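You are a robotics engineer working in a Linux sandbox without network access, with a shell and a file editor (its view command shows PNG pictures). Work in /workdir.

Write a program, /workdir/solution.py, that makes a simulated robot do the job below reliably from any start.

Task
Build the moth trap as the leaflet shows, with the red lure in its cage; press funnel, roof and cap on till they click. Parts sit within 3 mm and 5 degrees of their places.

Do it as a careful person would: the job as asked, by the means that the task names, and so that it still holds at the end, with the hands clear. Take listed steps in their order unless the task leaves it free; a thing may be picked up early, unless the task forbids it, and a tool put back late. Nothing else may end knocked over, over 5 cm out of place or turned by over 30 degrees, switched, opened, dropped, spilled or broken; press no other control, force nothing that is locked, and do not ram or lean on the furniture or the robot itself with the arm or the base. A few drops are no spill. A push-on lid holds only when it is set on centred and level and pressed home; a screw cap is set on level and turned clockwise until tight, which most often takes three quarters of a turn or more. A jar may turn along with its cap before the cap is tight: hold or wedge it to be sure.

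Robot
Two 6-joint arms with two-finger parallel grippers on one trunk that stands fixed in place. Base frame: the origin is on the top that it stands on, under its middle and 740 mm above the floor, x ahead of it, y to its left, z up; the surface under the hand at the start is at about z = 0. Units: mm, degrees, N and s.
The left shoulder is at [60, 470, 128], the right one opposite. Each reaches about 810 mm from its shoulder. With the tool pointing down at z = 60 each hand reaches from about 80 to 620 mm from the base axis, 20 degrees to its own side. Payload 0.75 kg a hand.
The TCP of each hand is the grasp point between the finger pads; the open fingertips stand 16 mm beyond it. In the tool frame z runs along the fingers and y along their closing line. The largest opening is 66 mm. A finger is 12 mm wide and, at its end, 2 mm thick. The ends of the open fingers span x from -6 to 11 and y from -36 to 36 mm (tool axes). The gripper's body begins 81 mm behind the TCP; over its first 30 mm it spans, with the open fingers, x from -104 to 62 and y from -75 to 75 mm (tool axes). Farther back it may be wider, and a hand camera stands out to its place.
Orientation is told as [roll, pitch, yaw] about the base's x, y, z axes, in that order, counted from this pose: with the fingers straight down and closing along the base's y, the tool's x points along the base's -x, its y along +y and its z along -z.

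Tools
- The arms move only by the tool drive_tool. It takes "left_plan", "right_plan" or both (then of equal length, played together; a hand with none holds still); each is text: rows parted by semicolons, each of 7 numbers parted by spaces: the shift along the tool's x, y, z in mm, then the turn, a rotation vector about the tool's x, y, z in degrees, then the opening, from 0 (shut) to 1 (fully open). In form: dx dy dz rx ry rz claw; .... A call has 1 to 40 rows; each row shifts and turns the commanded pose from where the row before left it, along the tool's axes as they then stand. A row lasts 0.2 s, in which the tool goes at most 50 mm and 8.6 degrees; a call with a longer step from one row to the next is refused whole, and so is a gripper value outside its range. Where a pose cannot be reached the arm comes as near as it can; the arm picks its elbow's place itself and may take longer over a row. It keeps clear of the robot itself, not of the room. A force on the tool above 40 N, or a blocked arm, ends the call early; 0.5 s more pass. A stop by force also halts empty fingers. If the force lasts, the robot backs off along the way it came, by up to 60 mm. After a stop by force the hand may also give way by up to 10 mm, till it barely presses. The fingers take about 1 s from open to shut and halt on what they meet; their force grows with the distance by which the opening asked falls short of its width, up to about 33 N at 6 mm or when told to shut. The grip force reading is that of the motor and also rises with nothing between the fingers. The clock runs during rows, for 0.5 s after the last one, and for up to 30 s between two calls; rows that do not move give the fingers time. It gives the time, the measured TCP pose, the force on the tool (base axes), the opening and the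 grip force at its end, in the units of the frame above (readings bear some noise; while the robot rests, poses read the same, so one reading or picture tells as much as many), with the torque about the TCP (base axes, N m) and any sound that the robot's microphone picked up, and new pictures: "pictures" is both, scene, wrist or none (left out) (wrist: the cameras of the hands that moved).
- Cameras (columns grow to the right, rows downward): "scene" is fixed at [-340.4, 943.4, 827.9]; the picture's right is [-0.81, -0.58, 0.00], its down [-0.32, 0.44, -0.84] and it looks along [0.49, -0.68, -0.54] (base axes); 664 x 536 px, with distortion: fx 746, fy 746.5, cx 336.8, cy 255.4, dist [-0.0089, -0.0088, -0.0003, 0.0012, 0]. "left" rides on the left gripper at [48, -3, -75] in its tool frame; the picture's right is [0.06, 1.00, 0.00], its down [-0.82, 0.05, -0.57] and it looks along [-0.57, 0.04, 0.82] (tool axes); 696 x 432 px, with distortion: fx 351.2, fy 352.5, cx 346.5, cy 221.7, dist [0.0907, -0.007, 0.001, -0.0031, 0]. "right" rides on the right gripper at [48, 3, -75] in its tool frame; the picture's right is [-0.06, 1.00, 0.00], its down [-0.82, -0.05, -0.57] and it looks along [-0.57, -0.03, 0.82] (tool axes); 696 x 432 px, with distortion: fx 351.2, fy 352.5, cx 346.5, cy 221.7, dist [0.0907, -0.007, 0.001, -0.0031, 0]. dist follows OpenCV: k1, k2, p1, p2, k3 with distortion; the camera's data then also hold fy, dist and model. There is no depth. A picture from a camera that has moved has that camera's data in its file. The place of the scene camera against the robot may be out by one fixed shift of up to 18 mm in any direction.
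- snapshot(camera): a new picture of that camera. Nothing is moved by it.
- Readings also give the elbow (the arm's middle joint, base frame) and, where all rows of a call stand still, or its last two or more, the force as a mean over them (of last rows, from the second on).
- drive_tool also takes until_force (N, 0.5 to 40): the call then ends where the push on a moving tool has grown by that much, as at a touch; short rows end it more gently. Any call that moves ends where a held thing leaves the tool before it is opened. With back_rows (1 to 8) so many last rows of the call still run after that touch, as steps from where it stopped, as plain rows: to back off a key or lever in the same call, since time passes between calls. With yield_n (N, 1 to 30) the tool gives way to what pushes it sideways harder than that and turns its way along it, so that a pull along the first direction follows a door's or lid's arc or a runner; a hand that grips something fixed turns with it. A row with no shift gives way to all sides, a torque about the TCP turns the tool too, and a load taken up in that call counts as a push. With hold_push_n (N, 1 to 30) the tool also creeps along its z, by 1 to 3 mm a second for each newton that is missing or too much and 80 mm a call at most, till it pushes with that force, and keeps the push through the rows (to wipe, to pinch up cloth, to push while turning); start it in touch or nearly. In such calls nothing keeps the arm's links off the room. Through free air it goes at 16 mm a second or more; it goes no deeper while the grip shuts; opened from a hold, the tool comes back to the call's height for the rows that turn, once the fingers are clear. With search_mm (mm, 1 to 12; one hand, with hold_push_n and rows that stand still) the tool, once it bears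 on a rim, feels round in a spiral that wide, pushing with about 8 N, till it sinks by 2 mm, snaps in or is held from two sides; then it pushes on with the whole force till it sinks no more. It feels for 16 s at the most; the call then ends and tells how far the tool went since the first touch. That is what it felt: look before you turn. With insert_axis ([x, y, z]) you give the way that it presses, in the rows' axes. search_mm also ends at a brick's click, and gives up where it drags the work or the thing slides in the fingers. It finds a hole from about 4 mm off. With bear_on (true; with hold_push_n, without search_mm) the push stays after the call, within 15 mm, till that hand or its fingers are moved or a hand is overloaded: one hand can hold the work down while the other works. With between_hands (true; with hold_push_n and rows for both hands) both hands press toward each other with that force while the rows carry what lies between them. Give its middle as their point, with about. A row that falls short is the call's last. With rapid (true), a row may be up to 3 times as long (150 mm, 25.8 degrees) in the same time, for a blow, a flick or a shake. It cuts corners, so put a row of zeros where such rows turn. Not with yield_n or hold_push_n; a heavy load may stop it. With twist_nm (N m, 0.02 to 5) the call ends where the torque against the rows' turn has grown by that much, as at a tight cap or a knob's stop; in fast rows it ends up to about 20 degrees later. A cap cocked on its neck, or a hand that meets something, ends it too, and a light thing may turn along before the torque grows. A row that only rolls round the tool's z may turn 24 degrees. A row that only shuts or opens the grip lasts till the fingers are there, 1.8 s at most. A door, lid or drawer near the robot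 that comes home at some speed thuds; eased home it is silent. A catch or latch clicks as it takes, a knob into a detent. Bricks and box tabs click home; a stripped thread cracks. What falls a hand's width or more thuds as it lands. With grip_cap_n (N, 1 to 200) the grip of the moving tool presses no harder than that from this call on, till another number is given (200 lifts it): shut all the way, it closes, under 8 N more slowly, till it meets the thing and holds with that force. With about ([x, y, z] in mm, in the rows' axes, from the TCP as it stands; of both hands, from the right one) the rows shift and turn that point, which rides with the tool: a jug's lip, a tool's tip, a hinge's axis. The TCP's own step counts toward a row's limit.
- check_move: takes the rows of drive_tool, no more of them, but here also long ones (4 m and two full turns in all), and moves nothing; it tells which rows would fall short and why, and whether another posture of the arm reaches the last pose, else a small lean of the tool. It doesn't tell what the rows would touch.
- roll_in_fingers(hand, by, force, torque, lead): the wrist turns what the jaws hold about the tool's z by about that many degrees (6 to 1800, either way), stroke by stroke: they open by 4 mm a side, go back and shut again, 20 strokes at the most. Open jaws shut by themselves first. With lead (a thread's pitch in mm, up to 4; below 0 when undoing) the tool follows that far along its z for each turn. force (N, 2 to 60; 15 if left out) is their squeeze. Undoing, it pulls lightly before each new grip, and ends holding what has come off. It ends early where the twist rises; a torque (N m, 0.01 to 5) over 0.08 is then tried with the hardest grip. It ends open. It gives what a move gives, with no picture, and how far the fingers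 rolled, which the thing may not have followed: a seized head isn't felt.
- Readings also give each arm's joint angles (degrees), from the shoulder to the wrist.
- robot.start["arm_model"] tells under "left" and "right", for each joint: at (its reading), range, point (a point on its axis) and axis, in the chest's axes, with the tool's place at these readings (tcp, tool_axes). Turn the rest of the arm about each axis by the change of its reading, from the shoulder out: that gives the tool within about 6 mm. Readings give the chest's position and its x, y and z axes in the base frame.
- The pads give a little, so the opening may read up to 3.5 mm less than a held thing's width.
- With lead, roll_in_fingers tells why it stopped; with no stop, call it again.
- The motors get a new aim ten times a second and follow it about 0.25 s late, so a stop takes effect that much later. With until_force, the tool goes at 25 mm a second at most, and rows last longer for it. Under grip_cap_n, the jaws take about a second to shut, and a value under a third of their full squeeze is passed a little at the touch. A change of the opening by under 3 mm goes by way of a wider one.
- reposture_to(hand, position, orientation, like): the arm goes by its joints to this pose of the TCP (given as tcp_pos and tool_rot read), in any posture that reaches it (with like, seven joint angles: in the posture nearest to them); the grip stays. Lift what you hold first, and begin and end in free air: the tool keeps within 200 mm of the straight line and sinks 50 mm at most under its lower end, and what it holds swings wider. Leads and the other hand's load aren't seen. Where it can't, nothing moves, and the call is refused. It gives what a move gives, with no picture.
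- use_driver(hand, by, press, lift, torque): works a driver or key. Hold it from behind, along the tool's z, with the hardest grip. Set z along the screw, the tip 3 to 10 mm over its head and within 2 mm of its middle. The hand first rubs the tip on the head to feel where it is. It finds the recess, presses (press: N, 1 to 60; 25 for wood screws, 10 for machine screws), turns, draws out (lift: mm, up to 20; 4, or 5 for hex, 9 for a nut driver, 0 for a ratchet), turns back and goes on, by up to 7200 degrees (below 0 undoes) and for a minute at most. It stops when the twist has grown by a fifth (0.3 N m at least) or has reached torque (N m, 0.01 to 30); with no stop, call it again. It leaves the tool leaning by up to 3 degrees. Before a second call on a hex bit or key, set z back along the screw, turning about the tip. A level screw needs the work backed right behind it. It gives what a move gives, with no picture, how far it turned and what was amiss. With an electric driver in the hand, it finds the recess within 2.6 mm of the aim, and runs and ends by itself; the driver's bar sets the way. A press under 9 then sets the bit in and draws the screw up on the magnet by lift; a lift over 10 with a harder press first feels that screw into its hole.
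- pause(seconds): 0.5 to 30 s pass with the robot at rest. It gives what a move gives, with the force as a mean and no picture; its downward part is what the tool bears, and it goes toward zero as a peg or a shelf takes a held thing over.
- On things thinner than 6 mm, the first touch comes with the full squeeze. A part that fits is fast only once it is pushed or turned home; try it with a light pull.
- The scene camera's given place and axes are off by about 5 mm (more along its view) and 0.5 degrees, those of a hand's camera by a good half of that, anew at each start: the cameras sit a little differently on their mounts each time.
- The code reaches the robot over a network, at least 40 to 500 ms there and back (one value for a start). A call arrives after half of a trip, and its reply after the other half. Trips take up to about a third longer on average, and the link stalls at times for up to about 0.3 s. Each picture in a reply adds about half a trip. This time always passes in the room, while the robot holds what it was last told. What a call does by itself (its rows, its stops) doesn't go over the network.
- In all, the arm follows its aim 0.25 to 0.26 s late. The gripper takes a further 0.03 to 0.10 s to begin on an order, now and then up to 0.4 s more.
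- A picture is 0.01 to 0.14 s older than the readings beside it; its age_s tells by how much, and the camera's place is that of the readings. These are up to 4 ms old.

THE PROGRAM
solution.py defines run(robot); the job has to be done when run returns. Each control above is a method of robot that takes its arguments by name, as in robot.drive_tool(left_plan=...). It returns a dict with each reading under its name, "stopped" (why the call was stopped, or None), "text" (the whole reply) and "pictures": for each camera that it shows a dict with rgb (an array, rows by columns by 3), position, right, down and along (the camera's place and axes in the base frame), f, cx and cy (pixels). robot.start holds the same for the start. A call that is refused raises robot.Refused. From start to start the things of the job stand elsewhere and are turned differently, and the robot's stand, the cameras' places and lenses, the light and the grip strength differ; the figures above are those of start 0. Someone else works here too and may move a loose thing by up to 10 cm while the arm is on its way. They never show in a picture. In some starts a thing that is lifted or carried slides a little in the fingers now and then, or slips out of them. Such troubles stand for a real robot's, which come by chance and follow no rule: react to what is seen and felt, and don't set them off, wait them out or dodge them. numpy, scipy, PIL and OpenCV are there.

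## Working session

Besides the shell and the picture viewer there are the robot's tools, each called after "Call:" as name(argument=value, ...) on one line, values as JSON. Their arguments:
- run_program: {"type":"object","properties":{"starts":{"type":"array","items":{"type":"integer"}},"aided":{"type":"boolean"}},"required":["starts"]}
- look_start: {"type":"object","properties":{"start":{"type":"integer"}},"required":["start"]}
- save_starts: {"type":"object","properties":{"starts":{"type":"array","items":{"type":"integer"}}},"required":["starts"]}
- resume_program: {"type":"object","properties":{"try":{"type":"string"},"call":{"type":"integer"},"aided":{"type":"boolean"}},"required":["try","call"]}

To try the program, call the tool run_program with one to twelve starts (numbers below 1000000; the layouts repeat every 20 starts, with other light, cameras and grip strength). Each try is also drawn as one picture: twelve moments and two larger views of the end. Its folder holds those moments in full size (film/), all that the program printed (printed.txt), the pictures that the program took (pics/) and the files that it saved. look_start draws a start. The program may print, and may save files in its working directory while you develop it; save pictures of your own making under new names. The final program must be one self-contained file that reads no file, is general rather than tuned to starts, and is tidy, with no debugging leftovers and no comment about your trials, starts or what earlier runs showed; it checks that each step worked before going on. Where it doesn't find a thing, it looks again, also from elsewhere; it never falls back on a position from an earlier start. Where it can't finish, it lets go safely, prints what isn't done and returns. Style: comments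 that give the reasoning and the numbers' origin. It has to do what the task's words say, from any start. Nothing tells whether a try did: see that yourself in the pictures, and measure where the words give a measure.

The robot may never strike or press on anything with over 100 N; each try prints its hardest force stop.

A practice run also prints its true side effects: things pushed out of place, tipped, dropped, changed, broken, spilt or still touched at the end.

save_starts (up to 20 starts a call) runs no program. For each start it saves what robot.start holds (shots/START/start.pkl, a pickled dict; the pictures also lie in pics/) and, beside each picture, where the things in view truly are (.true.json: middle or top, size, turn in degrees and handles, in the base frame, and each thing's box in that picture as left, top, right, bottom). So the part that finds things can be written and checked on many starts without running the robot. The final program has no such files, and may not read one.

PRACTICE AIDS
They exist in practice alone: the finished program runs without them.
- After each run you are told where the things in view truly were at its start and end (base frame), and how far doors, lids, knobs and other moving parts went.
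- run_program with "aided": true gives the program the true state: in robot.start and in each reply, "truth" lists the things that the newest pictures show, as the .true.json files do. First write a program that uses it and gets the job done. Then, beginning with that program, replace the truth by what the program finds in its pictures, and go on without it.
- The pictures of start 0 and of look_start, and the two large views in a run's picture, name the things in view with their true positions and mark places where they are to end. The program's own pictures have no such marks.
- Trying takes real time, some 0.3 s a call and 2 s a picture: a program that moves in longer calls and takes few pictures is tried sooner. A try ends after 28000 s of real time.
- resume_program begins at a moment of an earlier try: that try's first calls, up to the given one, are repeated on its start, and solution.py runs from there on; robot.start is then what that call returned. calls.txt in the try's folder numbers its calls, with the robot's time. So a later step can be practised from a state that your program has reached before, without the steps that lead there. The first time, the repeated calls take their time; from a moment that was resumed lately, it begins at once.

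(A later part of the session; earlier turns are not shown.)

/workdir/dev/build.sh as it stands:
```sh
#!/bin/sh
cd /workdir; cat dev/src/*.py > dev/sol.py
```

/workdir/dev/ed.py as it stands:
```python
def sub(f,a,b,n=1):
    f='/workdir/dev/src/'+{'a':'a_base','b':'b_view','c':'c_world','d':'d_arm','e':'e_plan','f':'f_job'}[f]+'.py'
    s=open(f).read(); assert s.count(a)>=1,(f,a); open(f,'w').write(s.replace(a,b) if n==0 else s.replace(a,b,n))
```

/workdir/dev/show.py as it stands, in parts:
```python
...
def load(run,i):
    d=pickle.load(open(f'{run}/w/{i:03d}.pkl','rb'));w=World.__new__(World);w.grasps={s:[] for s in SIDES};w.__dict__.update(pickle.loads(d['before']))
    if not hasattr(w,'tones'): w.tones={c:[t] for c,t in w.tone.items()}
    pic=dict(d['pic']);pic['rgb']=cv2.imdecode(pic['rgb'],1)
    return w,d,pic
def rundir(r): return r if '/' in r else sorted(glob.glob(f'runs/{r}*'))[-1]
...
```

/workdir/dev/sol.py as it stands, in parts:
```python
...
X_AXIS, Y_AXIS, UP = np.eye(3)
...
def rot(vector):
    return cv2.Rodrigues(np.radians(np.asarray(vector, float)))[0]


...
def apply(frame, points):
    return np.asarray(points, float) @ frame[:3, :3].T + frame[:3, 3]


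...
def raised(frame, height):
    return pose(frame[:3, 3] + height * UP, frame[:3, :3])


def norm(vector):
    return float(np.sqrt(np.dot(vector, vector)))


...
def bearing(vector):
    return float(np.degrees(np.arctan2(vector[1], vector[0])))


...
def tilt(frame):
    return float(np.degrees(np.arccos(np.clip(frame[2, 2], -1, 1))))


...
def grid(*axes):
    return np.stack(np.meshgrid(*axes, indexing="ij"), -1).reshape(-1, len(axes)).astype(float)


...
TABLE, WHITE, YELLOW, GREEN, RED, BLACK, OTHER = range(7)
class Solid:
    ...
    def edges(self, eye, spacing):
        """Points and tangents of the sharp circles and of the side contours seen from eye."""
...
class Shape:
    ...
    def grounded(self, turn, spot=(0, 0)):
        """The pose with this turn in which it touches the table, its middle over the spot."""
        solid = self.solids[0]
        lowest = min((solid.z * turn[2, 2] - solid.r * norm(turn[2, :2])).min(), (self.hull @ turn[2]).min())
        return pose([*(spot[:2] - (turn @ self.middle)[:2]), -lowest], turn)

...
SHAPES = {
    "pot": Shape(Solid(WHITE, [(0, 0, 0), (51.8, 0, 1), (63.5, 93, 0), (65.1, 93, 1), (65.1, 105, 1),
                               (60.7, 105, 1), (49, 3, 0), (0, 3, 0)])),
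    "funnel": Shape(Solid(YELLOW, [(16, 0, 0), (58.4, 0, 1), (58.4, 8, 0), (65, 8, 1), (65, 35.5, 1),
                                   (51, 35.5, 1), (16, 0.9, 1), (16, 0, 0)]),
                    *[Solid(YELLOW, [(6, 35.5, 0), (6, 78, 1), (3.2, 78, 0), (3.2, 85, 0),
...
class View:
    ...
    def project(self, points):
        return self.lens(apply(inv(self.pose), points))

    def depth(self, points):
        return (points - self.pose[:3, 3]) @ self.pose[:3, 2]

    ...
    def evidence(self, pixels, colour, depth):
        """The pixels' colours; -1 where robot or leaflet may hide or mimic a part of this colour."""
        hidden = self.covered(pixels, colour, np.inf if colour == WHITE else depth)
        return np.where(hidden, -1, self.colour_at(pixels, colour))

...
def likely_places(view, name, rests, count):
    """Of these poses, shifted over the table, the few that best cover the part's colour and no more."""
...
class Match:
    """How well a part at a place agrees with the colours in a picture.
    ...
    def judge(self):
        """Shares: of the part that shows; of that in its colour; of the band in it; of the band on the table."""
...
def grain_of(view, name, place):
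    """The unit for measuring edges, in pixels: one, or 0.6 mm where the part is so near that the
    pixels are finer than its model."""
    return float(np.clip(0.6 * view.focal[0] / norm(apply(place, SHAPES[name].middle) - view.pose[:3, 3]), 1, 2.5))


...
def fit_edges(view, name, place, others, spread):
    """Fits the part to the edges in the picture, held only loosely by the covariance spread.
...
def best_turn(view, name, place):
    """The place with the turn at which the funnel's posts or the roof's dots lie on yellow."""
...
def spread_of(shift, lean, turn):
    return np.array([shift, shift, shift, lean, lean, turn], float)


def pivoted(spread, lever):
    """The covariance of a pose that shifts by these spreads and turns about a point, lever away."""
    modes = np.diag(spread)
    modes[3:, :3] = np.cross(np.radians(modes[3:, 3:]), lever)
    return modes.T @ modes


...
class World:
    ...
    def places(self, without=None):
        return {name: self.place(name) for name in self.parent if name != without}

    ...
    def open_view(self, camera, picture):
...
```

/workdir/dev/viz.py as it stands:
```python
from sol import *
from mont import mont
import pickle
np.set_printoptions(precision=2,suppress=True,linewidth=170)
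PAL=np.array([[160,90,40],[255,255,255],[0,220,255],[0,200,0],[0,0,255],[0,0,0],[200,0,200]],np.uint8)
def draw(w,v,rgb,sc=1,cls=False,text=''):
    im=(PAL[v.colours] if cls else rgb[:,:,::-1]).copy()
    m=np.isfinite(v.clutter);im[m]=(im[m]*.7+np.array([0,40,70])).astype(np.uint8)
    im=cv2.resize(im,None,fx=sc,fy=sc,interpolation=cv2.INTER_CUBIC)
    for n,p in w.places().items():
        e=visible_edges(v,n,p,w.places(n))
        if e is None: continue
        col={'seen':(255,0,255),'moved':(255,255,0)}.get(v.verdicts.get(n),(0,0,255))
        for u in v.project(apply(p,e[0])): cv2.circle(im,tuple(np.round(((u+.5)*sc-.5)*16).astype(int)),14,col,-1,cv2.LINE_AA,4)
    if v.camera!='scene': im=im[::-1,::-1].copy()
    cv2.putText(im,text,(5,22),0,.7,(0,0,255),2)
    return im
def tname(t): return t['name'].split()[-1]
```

View /workdir/dev/v/a.png

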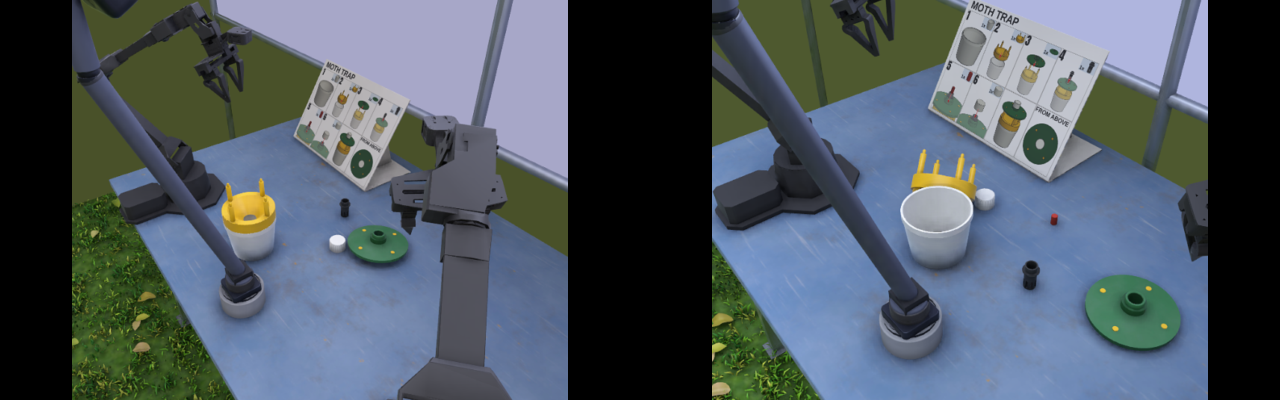

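```bash
cd /workdir/dev; python - <<'EOF'
from ed import sub
# --- view
sub('b','''        self.pixels, self.inside, self.area = np.zeros((0, 2)), np.zeros(0, bool), 1
''','''        self.pixels, self.inside, self.behind, self.area = np.zeros((0, 2)), np.zeros(0, bool), np.zeros(0), 1
''')
sub('b','''        self.pixels, self.inside = pixels[useful], np.isfinite(own)[useful]
''','''        self.pixels, self.inside, self.behind = pixels[useful], np.isfinite(own)[useful], colours[useful]
''')
sub('b','''        """Shares: of the part that shows; of that in its colour; of the band in it; of the band on the table."""
        seen = self.view.evidence(self.pixels, self.colour, self.depth)
        inner, band = seen[self.inside & (seen >= 0)], seen[~self.inside & (seen >= 0)]
        if len(inner) < 12 or len(band) < 8:
            return 0.0, 0.0, 1.0, 0.0
        return (len(inner) / self.area, (inner == self.colour).sum() / max((inner != OTHER).sum(), 12),
                (band == self.colour).mean(), (band == TABLE).mean())
''','''        """Shares: of the part that shows; of that in its colour; of the band in it; of the band as expected."""
        seen = self.view.evidence(self.pixels, self.colour, self.depth)
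        inner, band = seen[self.inside & (seen >= 0)], ~self.inside & (seen >= 0)
        if len(inner) < 12 or band.sum() < 8:
            return 0.0, 0.0, 1.0, 0.0
        return (len(inner) / self.area, (inner == self.colour).sum() / max((inner != OTHER).sum(), 12),
                (seen[band] == self.colour).mean(), (seen == self.behind)[band].mean())
''')
sub('b','''def fit_edges(view, name, place, others, spread):
    """Fits the part to the edges in the picture, held only loosely by the covariance spread.

    Returns a Fit, or None.
    """''','''def fit_edges(view, name, place, others, spread, coarseness=1):
    """Fits the part to the edges in the picture, held only loosely by the covariance spread.

    A coarser fit reaches farther for its edges. Returns a Fit, or None.
    """''')
sub('b','''    own, grain = SHAPES[name].colour, grain_of(view, name, place)
''','''    own, grain = SHAPES[name].colour, coarseness * grain_of(view, name, place)
''')
EOF
cd /workdir; sh dev/build.sh; cat > dev/t35.py <<'EOF'
from show import *
import time
def askew(view,name,others,floors,count=4,verbose=False):
    shape=SHAPES[name];out=[]
    spread=pivoted(spread_of(20,15,15),-shape.middle)
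    for floor in floors:
        rests=[raised(shape.grounded(rot(turn*UP)@rot(lean*Y_AXIS)),floor) for lean,turn in [(0,0),*grid([25,50,80],range(0,360,30))]]
        for place in likely_places(view,name,rests,count):
            for coarse in (3,2,1):
                place,marks=best_turn(view,name,place)
                fit=fit_edges(view,name,place,others,spread,coarse)
                if fit is None: break
                place=fit.pose
            else: out.append((fit.support,fit.share,marks,Match(view,name,place,others).judge(),place))
    return sorted(out,key=lambda o:-o[0])
if __name__=='__main__':
    run=rundir(sys.argv[1]);name=sys.argv[2]
    for i in eval(sys.argv[3]):
        w,d,pic=load(run,i);view=w.open_view(d['camera'],pic);c=np.array(d['truth'][name]['centre']);u=view.project(c)
        if not((u>0)&(u<view.size)).all() or (view.colours==SHAPES[name].colour).sum()<1500: continue
        others={o:p for o,p in w.places(name).items() if o not in w.lost};t=time.time()
        R=askew(view,name,others,[0,100])
        print(i,d['camera'][0],round(view.depth(c)),f'{time.time()-t:.1f}s',*[f"[{s} sh{sh:.2f} m{m:.1f} {np.round(j,2)} e{norm(apply(p,SHAPES[name].middle)-c):.0f} t{tilt(p):.0f}@{bearing(p[:3,2]):.0f}]" for s,sh,m,j,p in R[:2]])
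EOF
export OMP_NUM_THREADS=1; python dev/t35.py 035_start64 funnel "range(16,50)"; python dev/t35.py 035_start63 roof "range(34,56)"
```

```text
17 s 1125 0.8s [0 sh0.56 m8.5 [0.79 0.67 0.01 0.88] e23 t28@27]
18 l 312 2.8s [-169 sh0.27 m1.0 [0.98 0.9  0.17 0.78] e44 t79@-164] [-262 sh0.21 m-0.1 [0.99 0.83 0.07 0.9 ] e10 t30@10]
19 l 375 3.0s [283 sh0.93 m7.8 [1.   1.   0.   0.91] e2 t48@36] [-140 sh0.33 m-2.2 [0.94 0.93 0.08 0.84] e48 t72@168]
20 l 271 3.1s [-80 sh0.29 m0.1 [0.59 0.84 0.   0.93] e94 t69@47] [-120 sh0.28 m3.5 [0.8  0.91 0.16 0.69] e86 t61@116]
22 l 271 3.3s [-62 sh0.20 m0.5 [0.65 0.7  0.01 0.98] e165 t71@44] [-93 sh0.21 m1.8 [0.56 0.72 0.26 0.72] e90 t58@18]
24 l 336 2.7s [281 sh0.95 m7.2 [0.96 0.99 0.   0.91] e2 t49@36] [-144 sh0.25 m-4.0 [0.95 0.88 0.06 0.84] e57 t90@-178]
26 l 261 0.5s [-45 sh0.29 m7.3 [0.48 0.93 0.1  0.84] e27 t60@32]
32 r 479 0.6s [-53 sh0.18 m-4.1 [0.58 0.43 0.01 0.96] e102 t66@141]
37 l 470 0.2s
39 r 566 1.5s [-11 sh0.56 m7.9 [0.62 0.92 0.02 0.9 ] e4 t27@4] [-37 sh0.27 m0.0 [0.72 0.5  0.18 0.72] e208 t55@85]
41 l 486 0.2s
43 r 648 1.5s [14 sh0.74 m1.1 [0.51 0.74 0.02 0.89] e15 t78@141] [6 sh0.69 m2.0 [0.57 0.75 0.02 0.89] e47 t67@168]
47 r 779 3.7s [21 sh0.70 m4.0 [0.7  0.88 0.08 0.5 ] e51 t51@42] [13 sh0.65 m5.7 [0.72 0.95 0.03 0.46] e44 t37@-7]
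35 s 1128 2.9s [113 sh0.92 m2.8 [0.94 0.99 0.06 0.87] e9 t7@45] [112 sh0.92 m2.5 [0.94 0.99 0.06 0.87] e9 t7@45]
36 l 389 2.2s [178 sh0.85 m4.0 [1.   0.98 0.02 0.98] e3 t7@45] [33 sh0.63 m0.2 [1.   0.98 0.02 0.97] e18 t55@129]
37 s 1127 2.9s [114 sh0.92 m2.9 [0.92 0.99 0.07 0.89] e8 t7@45] [113 sh0.91 m2.8 [0.92 0.99 0.07 0.9 ] e9 t7@45]
38 r 344 3.2s [201 sh0.88 m4.0 [1.   0.98 0.02 0.98] e4 t7@43] [12 sh0.59 m1.0 [1.   0.98 0.02 0.97] e23 t42@-123]
39 r 421 2.4s [227 sh0.95 m4.0 [1.   0.98 0.03 0.97] e2 t6@43] [70 sh0.84 m1.0 [1.   0.98 0.02 0.98] e20 t106@47]
40 l 417 1.7s [119 sh0.90 m2.0 [0.57 0.98 0.   0.99] e3 t6@44] [113 sh0.87 m1.0 [0.57 0.98 0.   1.  ] e3 t7@44]
41 r 476 2.8s [197 sh0.96 m4.0 [1.   0.98 0.03 0.95] e3 t7@44] [197 sh0.96 m3.4 [1.   0.98 0.03 0.95] e3 t7@44]
43 l 352 1.0s [73 sh0.97 m1.0 [0.22 0.97 0.02 0.96] e3 t6@50] [39 sh0.90 m1.0 [0.21 0.96 0.01 0.98] e12 t102@-26]
44 l 498 2.2s [155 sh0.88 m4.0 [1.   0.98 0.   0.98] e3 t7@45] [149 sh0.86 m4.0 [1.   0.98 0.02 0.96] e3 t7@45]
45 l 352 2.7s [-3 sh0.56 m0.0 [0.35 0.97 0.   0.96] e188 t49@18] [-16 sh0.47 m1.0 [0.65 0.92 0.26 0.72] e35 t83@-83]
46 l 577 1.9s [142 sh0.95 m3.9 [0.98 0.97 0.03 0.94] e1 t6@43] [138 sh0.93 m4.0 [0.98 0.98 0.02 0.95] e1 t6@43]
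50 r 539 1.8s [169 sh0.99 m4.0 [1.   0.99 0.05 0.92] e6 t7@43] [166 sh0.98 m4.0 [1.   0.99 0.04 0.92] e6 t7@43]
51 l 560 0.8s [15 sh0.84 m1.0 [0.23 0.94 0.01 0.97] e8 t62@-50] [-24 sh0.42 m1.0 [1.   0.68 0.08 0.13] e609 t41@31]
54 l 600 1.2s [139 sh0.94 m3.9 [0.98 0.98 0.02 0.95] e1 t6@42] [137 sh0.94 m4.0 [0.98 0.98 0.02 0.95] e2 t6@42]
55 r 568 1.9s [7 sh0.56 m0.0 [1.   0.87 0.11 0.13] e480 t97@27] [-24 sh0.38 m0.0 [1.   0.97 0.18 0.  ] e563 t89@78]
```

```bash
cd /workdir; wc -l dev/src/*.py; cat dev/mk.sh dev/build.sh; cat dev/src/a_base.py
```

```text
   310 dev/src/a_base.py
   444 dev/src/b_view.py
   316 dev/src/c_world.py
   345 dev/src/d_arm.py
   145 dev/src/e_plan.py
   512 dev/src/f_job.py
  2072 total
#!/bin/sh
# builds solution.py from the sources plus an experiment tail
cd /workdir; sh dev/build.sh; cat dev/sol.py $1 > solution.py
#!/bin/sh
cd /workdir; cat dev/src/*.py > dev/sol.py
from collections import namedtuple
from itertools import chain, islice

import cv2
import numpy as np
from scipy.spatial.distance import cdist

SIDES = ("left", "right")
X_AXIS, Y_AXIS, UP = np.eye(3)
ORIGIN = np.eye(4)


# ----------------------------------------------------------------------------
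# Poses: 4 x 4 matrices, in mm; angles in degrees
# ----------------------------------------------------------------------------

def rot(vector):
    return cv2.Rodrigues(np.radians(np.asarray(vector, float)))[0]


def rotvec(matrix):
    return np.degrees(cv2.Rodrigues(np.ascontiguousarray(matrix))[0].ravel())


def pose(position=(0, 0, 0), turn=ORIGIN[:3, :3]):
    result = ORIGIN.copy()
    result[:3, :3], result[:3, 3] = turn, position
    return result


def inv(frame):
    return pose(-frame[:3, :3].T @ frame[:3, 3], frame[:3, :3].T)


def apply(frame, points):
    return np.asarray(points, float) @ frame[:3, :3].T + frame[:3, 3]


def nudged(frame, step):
    """The frame shifted by step[:3] and turned by step[3:] about its own origin (outer axes)."""
    return pose(frame[:3, 3] + step[:3], rot(step[3:]) @ frame[:3, :3])


def between(start, end):
    """The step for which nudged(start, step) is end."""
    return np.r_[end[:3, 3] - start[:3, 3], rotvec(end[:3, :3] @ start[:3, :3].T)]


def raised(frame, height):
    return pose(frame[:3, 3] + height * UP, frame[:3, :3])


def norm(vector):
    return float(np.sqrt(np.dot(vector, vector)))


def wrap(angle, period=360):
    return (angle + period / 2) % period - period / 2


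def bearing(vector):
    return float(np.degrees(np.arctan2(vector[1], vector[0])))


def outward(angle):
    return rot(angle * UP)[:, 0]


def tilt(frame):
    return float(np.degrees(np.arccos(np.clip(frame[2, 2], -1, 1))))


def ring(radius, height, count, phase=0.0):
    angle = np.radians(phase) + np.arange(count) * 2 * np.pi / count
    return np.c_[radius * np.cos(angle), radius * np.sin(angle), np.full(count, float(height))]


def grid(*axes):
    return np.stack(np.meshgrid(*axes, indexing="ij"), -1).reshape(-1, len(axes)).astype(float)


# ----------------------------------------------------------------------------
# The parts. All are turned shapes; the figures are measured from close
# pictures, with z = 0 at the foot of the upright part.
# ----------------------------------------------------------------------------

TABLE, WHITE, YELLOW, GREEN, RED, BLACK, OTHER = range(7)


class Solid:
    """An outline of (radius, z, sharp) corners, spun about an upright axis.

    It runs outward along the underside, up the outside and back over the top.
    Corners marked sharp show as crisp circles in a picture.
    """

    def __init__(self, colour, outline, at=(0, 0, 0)):
        self.colour, self.at = colour, np.array(at, float)
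        self.r, self.z, self.sharp = np.array(outline, float).T
        dr, self.dz = np.diff(self.r), np.diff(self.z)
        # The light comes from above: faces that look up are bright, those in a hole are dark.
        self.shade = (-dr - 0.3 * (self.dz < 0) * abs(self.dz)) / np.hypot(dr, self.dz)
        self.dz = np.where(self.dz == 0, 1e-3, self.dz)
        self.slope = dr / self.dz

    def hit(self, eye, rays):
        """Where along each ray the solid is first met, and the shade of that face."""
        eye = eye - self.at
        a0, a1 = self.r[:-1] + self.slope * (eye[2] - self.z[:-1]), self.slope * rays[:, 2:]
        a = (rays[:, :2] ** 2).sum(1)[:, None] - a1 ** 2
        b = (rays[:, :2] @ eye[:2])[:, None] - a0 * a1
        with np.errstate(all="ignore"):
            root = np.sqrt(b * b - a * (eye[:2] @ eye[:2] - a0 ** 2))
            t = np.stack([(-b - root) / a, (-b + root) / a])
            along = (eye[2] + t * rays[:, 2:] - self.z[:-1]) / self.dz
            t = np.where((along >= 0) & (along <= 1) & (t > 0), t, np.inf).min(0)
        return t.min(1), self.shade[t.argmin(1)]

    def distance(self, points):
        """From the surface; below zero inside."""
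        points = points - self.at
        r, z = np.hypot(points[:, :1], points[:, 1:2]) - self.r[:-1], points[:, 2:] - self.z[:-1]
        dr = np.diff(self.r)
        along = np.clip((r * dr + z * self.dz) / (dr ** 2 + self.dz ** 2), 0, 1)
        crossings = ((z / self.dz >= 0) & (z / self.dz < 1) & (r < self.slope * z)).sum(1)
        return np.hypot(r - along * dr, z - along * self.dz).min(1) * (1 - 2 * (crossings % 2))

    def edges(self, eye, spacing):
        """Points and tangents of the sharp circles and of the side contours seen from eye."""
        points, tangents = [np.zeros((0, 3))], [np.zeros((0, 3))]
        for r, z in zip(self.r[self.sharp > 0], self.z[self.sharp > 0]):
            unit = ring(1, 0, int(np.clip(2 * np.pi * r / spacing, 12, 160)))
            points.append(r * unit + z * UP)
            tangents.append(np.cross(UP, unit))
        eye = eye - self.at
        for r, z, dz, slope in zip(self.r, self.z, self.dz, self.slope):
            cosine = (r + slope * (eye[2] - z)) / max(norm(eye[:2]), 1e-6)
            if dz > 4 and abs(cosine) < 0.97:
                rise = np.linspace(0, dz, int(np.clip(dz / spacing, 2, 30)) + 2)[1:-1, None]
                for sign in (-1, 1):
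                    unit = outward(bearing(eye) + sign * np.degrees(np.arccos(cosine)))
                    points.append((r + slope * rise) * unit + (z + rise) * UP)
                    tangents.append(np.tile(slope * unit + UP, (len(rise), 1)))
        return np.vstack(points) + self.at, np.vstack(tangents)


class Shape:
    def __init__(self, *solids):
        self.solids, self.colour = solids, solids[0].colour
        self.radius = solids[0].r.max()
        self.height = max(solid.z.max() for solid in solids)
        self.middle = self.height / 2 * UP
        self.hull = np.vstack([ring(r, z, int(6 + r / 4)) + solid.at for solid in solids
                               for r, z in zip(solid.r, solid.z) if r > 0])
        body = np.vstack([ring(r, z, 10) for r, z in zip(solids[0].r, solids[0].z) if r > 0.6 * self.radius])
        self.core = body.mean(0) + 0.8 * (body - body.mean(0))      # well inside any outline
        # On its side it lies so that its middle is lowest.
        self.rest_tilts = 0, min(range(80, 91), key=lambda angle: apply(
            self.grounded(rot(angle * Y_AXIS)), self.middle)[2]), 180

    def grounded(self, turn, spot=(0, 0)):
        """The pose with this turn in which it touches the table, its middle over the spot."""
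        solid = self.solids[0]
        lowest = min((solid.z * turn[2, 2] - solid.r * norm(turn[2, :2])).min(), (self.hull @ turn[2]).min())
        return pose([*(spot[:2] - (turn @ self.middle)[:2]), -lowest], turn)

    def settled(self, place, spot=None):
        """The pose in which it comes to rest from about this one: standing, lying or upside down."""
        change = min((angle - tilt(place) for angle in self.rest_tilts), key=abs)
        turn = rot(change * outward(bearing(place[:3, 2]) + 90)) @ place[:3, :3]
        return self.grounded(turn, apply(place, self.middle) if spot is None else spot)

    def distance(self, balls):
        """Of the nearest ball. Beyond 25 mm the enclosing cylinder stands in for the shape."""
        beyond = np.maximum(np.c_[np.hypot(balls[:, 0], balls[:, 1]) - self.radius,
                                  abs(balls[:, 2] - self.height / 2) - self.height / 2], 0)
        away = np.hypot(*beyond.T) - balls[:, 3]
        near = balls[away < 25]
        if not len(near):
            return away.min()
        return min(25, *[(solid.distance(near[:, :3]) - near[:, 3]).min() for solid in self.solids])


POST_CIRCLE = 57.0
POSTS = ring(POST_CIRCLE, 0, 4, 45)
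SHAPES = {
    "pot": Shape(Solid(WHITE, [(0, 0, 0), (51.8, 0, 1), (63.5, 93, 0), (65.1, 93, 1), (65.1, 105, 1),
                               (60.7, 105, 1), (49, 3, 0), (0, 3, 0)])),
    "funnel": Shape(Solid(YELLOW, [(16, 0, 0), (58.4, 0, 1), (58.4, 8, 0), (65, 8, 1), (65, 35.5, 1),
                                   (51, 35.5, 1), (16, 0.9, 1), (16, 0, 0)]),
                    *[Solid(YELLOW, [(6, 35.5, 0), (6, 78, 1), (3.2, 78, 0), (3.2, 85, 0),
                                     (2, 86.8, 1), (0, 87.5, 0)], at) for at in POSTS]),
    "roof": Shape(Solid(GREEN, [(12.1, 5.6, 0), (78, 5.6, 1), (78, 12.6, 1), (21, 19.6, 1), (21, 31.7, 1),
                                (15.8, 31.7, 0), (15.8, 40, 1), (12.1, 40, 1), (12.1, 5.6, 0)]),
                  *[Solid(YELLOW, [(4.8, 15.5, 0), (4.8, 16.3, 1), (0, 16.4, 0)], at) for at in POSTS],
                  *[Solid(GREEN, [(0, 0, 0), (7, 0, 0), (7, 5.6, 0)], at) for at in POSTS]),
    "cap": Shape(Solid(WHITE, [(0, 23, 0), (17.3, 23, 0), (17.3, 0, 1), (20.9, 0, 1), (20.9, 25.5, 1),
                               (0, 25.5, 0)])),
    "cage": Shape(Solid(BLACK, [(0, 0, 0), (9.4, 0, 1), (11.4, 2, 1), (11.4, 40, 0), (15.5, 40, 1),
                                (15.5, 42, 1), (11.4, 42, 0), (11.4, 53, 1), (9.4, 53, 1), (9.4, 2, 0), (0, 2, 0)])),
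    "lure": Shape(Solid(RED, [(0, 0, 0), (6.45, 0, 1), (6.45, 21.2, 1), (0, 21.2, 0)])),
}
SMALL = ("cage", "lure", "cap")     # these may topple, and fit between the fingers in any pose


# ----------------------------------------------------------------------------
# The robot. Link lengths and joint ranges are those of robot.start["arm_model"].
# ----------------------------------------------------------------------------

SHOULDER = {"left": np.array([60, 470, 128.0]), "right": np.array([60, -470, 128.0])}
SENSE = {"left": -1, "right": 1}            # the arms' turning joints count in mirrored senses
UPPER_ARM, FOREARM, HAND = np.array([60, 0, 300.0]), 300.0, 200.0
JOINT_RANGE = np.array([[-175, -104, 2, -175, -105, -175], [175, 70, 178, 175, 126, 175]])
FINGERS_DOWN = np.diag([-1.0, 1, -1])
OPENING = 66.0
TIP = np.array([2.5, 0, 16.0])              # middle of the fingertips, tool frame


def tool_pose(position, heading, lean=0.0):
    """Fingers closing level, leaning from straight down toward the heading; the camera is behind."""
    return pose(position, rot(heading * UP) @ rot(-lean * Y_AXIS) @ FINGERS_DOWN)


def forward(side, joints, stretch=(0, 0)):
    """Elbow, wrist and tool pose at these joint angles."""
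    sense = SENSE[side]
    turn = rot(sense * joints[0] * UP) @ rot(joints[1] * Y_AXIS)
    elbow = SHOULDER[side] + turn @ (UPPER_ARM + stretch[0] * UP)
    turn = turn @ rot(joints[2] * Y_AXIS)
    wrist = elbow + (FOREARM + stretch[1]) * turn[:, 2]
    turn = turn @ rot(sense * joints[3] * UP) @ rot(joints[4] * Y_AXIS) @ rot(sense * joints[5] * UP)
    return elbow, wrist, pose(wrist + HAND * turn[:, 2], turn)


def inverse(side, tool):
    """Joint angles for a tool pose (elbow up, wrist bent down), or None beyond the reach."""
    reach = tool[:3, 3] - HAND * tool[:3, 2] - SHOULDER[side]
    upper, span = norm(UPPER_ARM), norm(reach)
    if not 100 < span < upper + FOREARM:
        return None
    waist = bearing(reach)
    kink = np.degrees(np.arctan2(UPPER_ARM[0], UPPER_ARM[2]))
    bend = np.degrees(np.arccos((span ** 2 - upper ** 2 - FOREARM ** 2) / (2 * upper * FOREARM)))
    lift = np.degrees(np.arccos((span ** 2 + upper ** 2 - FOREARM ** 2) / (2 * upper * span)))
    shoulder = np.degrees(np.arctan2(norm(reach[:2]), reach[2])) - lift - kink
    rest = (rot(waist * UP) @ rot((shoulder + bend + kink) * Y_AXIS)).T @ tool[:3, :3]
    return np.array([SENSE[side] * waist, shoulder, bend + kink, SENSE[side] * bearing(rest[:, 2]),
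                     tilt(rest), SENSE[side] * bearing([-rest[2, 0], rest[2, 1]])])


def rod(start, end, radius):
    """A row of balls (x, y, z, radius) that fills a capsule."""
    count = int(norm(np.subtract(end, start)) / radius) + 2
    return np.c_[np.linspace(start, end, count), np.full(count, float(radius))]


def moved(frame, balls):
    return np.c_[apply(frame, balls[:, :3]), balls[:, 3]]


# The gripper's body is the box given for it, and the wrist behind that.
GRIPPER_BODY = np.vstack([
    np.c_[grid(np.linspace(-89, 47, 7), np.linspace(-60, 60, 6), [-96, -125]), np.full(84, 16.0)],
    rod([0, 0, -140], [0, 0, -200], 45)])
# The mast between the arms leans back from its foot; each arm stands on a wide plate.
MAST = np.vstack([rod([0, 0, 10], [0, 0, 50], 55), rod([0, 0, 70], [-130, 0, 560], 28)])
ARM_FEET = {side: np.vstack([np.c_[ring(75, 0, 12) + at * [1, 1, 0], np.full(12, 32.0)],
                             rod(at * [1, 1, 0.2], at, 65)]) for side, at in SHOULDER.items()}


def finger_balls():
    """One finger, with its pad at y = 0. It is a wedge, 2 mm thick and 11 mm wide at its tip."""
    balls = []
    for back in (2, 7, 14, 24, 37, 53, 72):
        half_thick, half_wide = min(1 + 0.19 * back, 13), 5.5 + 0.3 * back
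        balls += [(TIP[0] + x, half_thick, TIP[2] - back, 1.2 * half_thick)
                  for x in np.linspace(-1, 1, 3) * (half_wide - half_thick)]
    return np.array(balls)


FINGER = finger_balls()


def hand_balls(gap):
    """Fingers and body, tool frame."""
    return np.vstack([FINGER + gap / 2 * np.eye(4)[1], (FINGER + gap / 2 * np.eye(4)[1]) * [1, -1, 1, 1],
                      GRIPPER_BODY])


def arm_balls(side, joints, tool, gap):
    """Hand, forearm and upper arm."""
    elbow, wrist, _ = forward(side, joints)
    return [moved(tool, hand_balls(gap)), rod(wrist, elbow, 38), rod(elbow, SHOULDER[side], 42)]


# The leaflet is a sheet of 420 by 300 mm that leans back by 28 degrees from the front edge of its
# foot. Its frame stands in the middle of that edge, with x pointing back.
LEAFLET_HALF_WIDTH, LEAFLET_TOP, LEAFLET_DEPTH = 210.0, np.array([141, 0, 265.0]), 193.0
LEAFLET_DOUBT = 6.0     # it is measured more coarsely than the parts
LEAFLET_BALLS = np.vstack([rod(along * reach - 200 * Y_AXIS, along * reach + 200 * Y_AXIS, 22)
                           for reach in (LEAFLET_TOP, LEAFLET_DEPTH * X_AXIS)
                           for along in np.linspace(0.06, 0.97, 10)])


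def leaflet_distance(points):
    """From the wedge that the sheet and its foot fill, in the leaflet's frame."""
    face = points @ np.cross(LEAFLET_TOP, Y_AXIS) / norm(LEAFLET_TOP)
    beyond = np.c_[np.maximum(face, points[:, 2] - LEAFLET_TOP[2]),
                   abs(points[:, 1]) - LEAFLET_HALF_WIDTH, points[:, 0] - LEAFLET_DEPTH]
    return np.linalg.norm(np.maximum(beyond, 0), axis=1) + np.minimum(beyond.max(1), 0)
```

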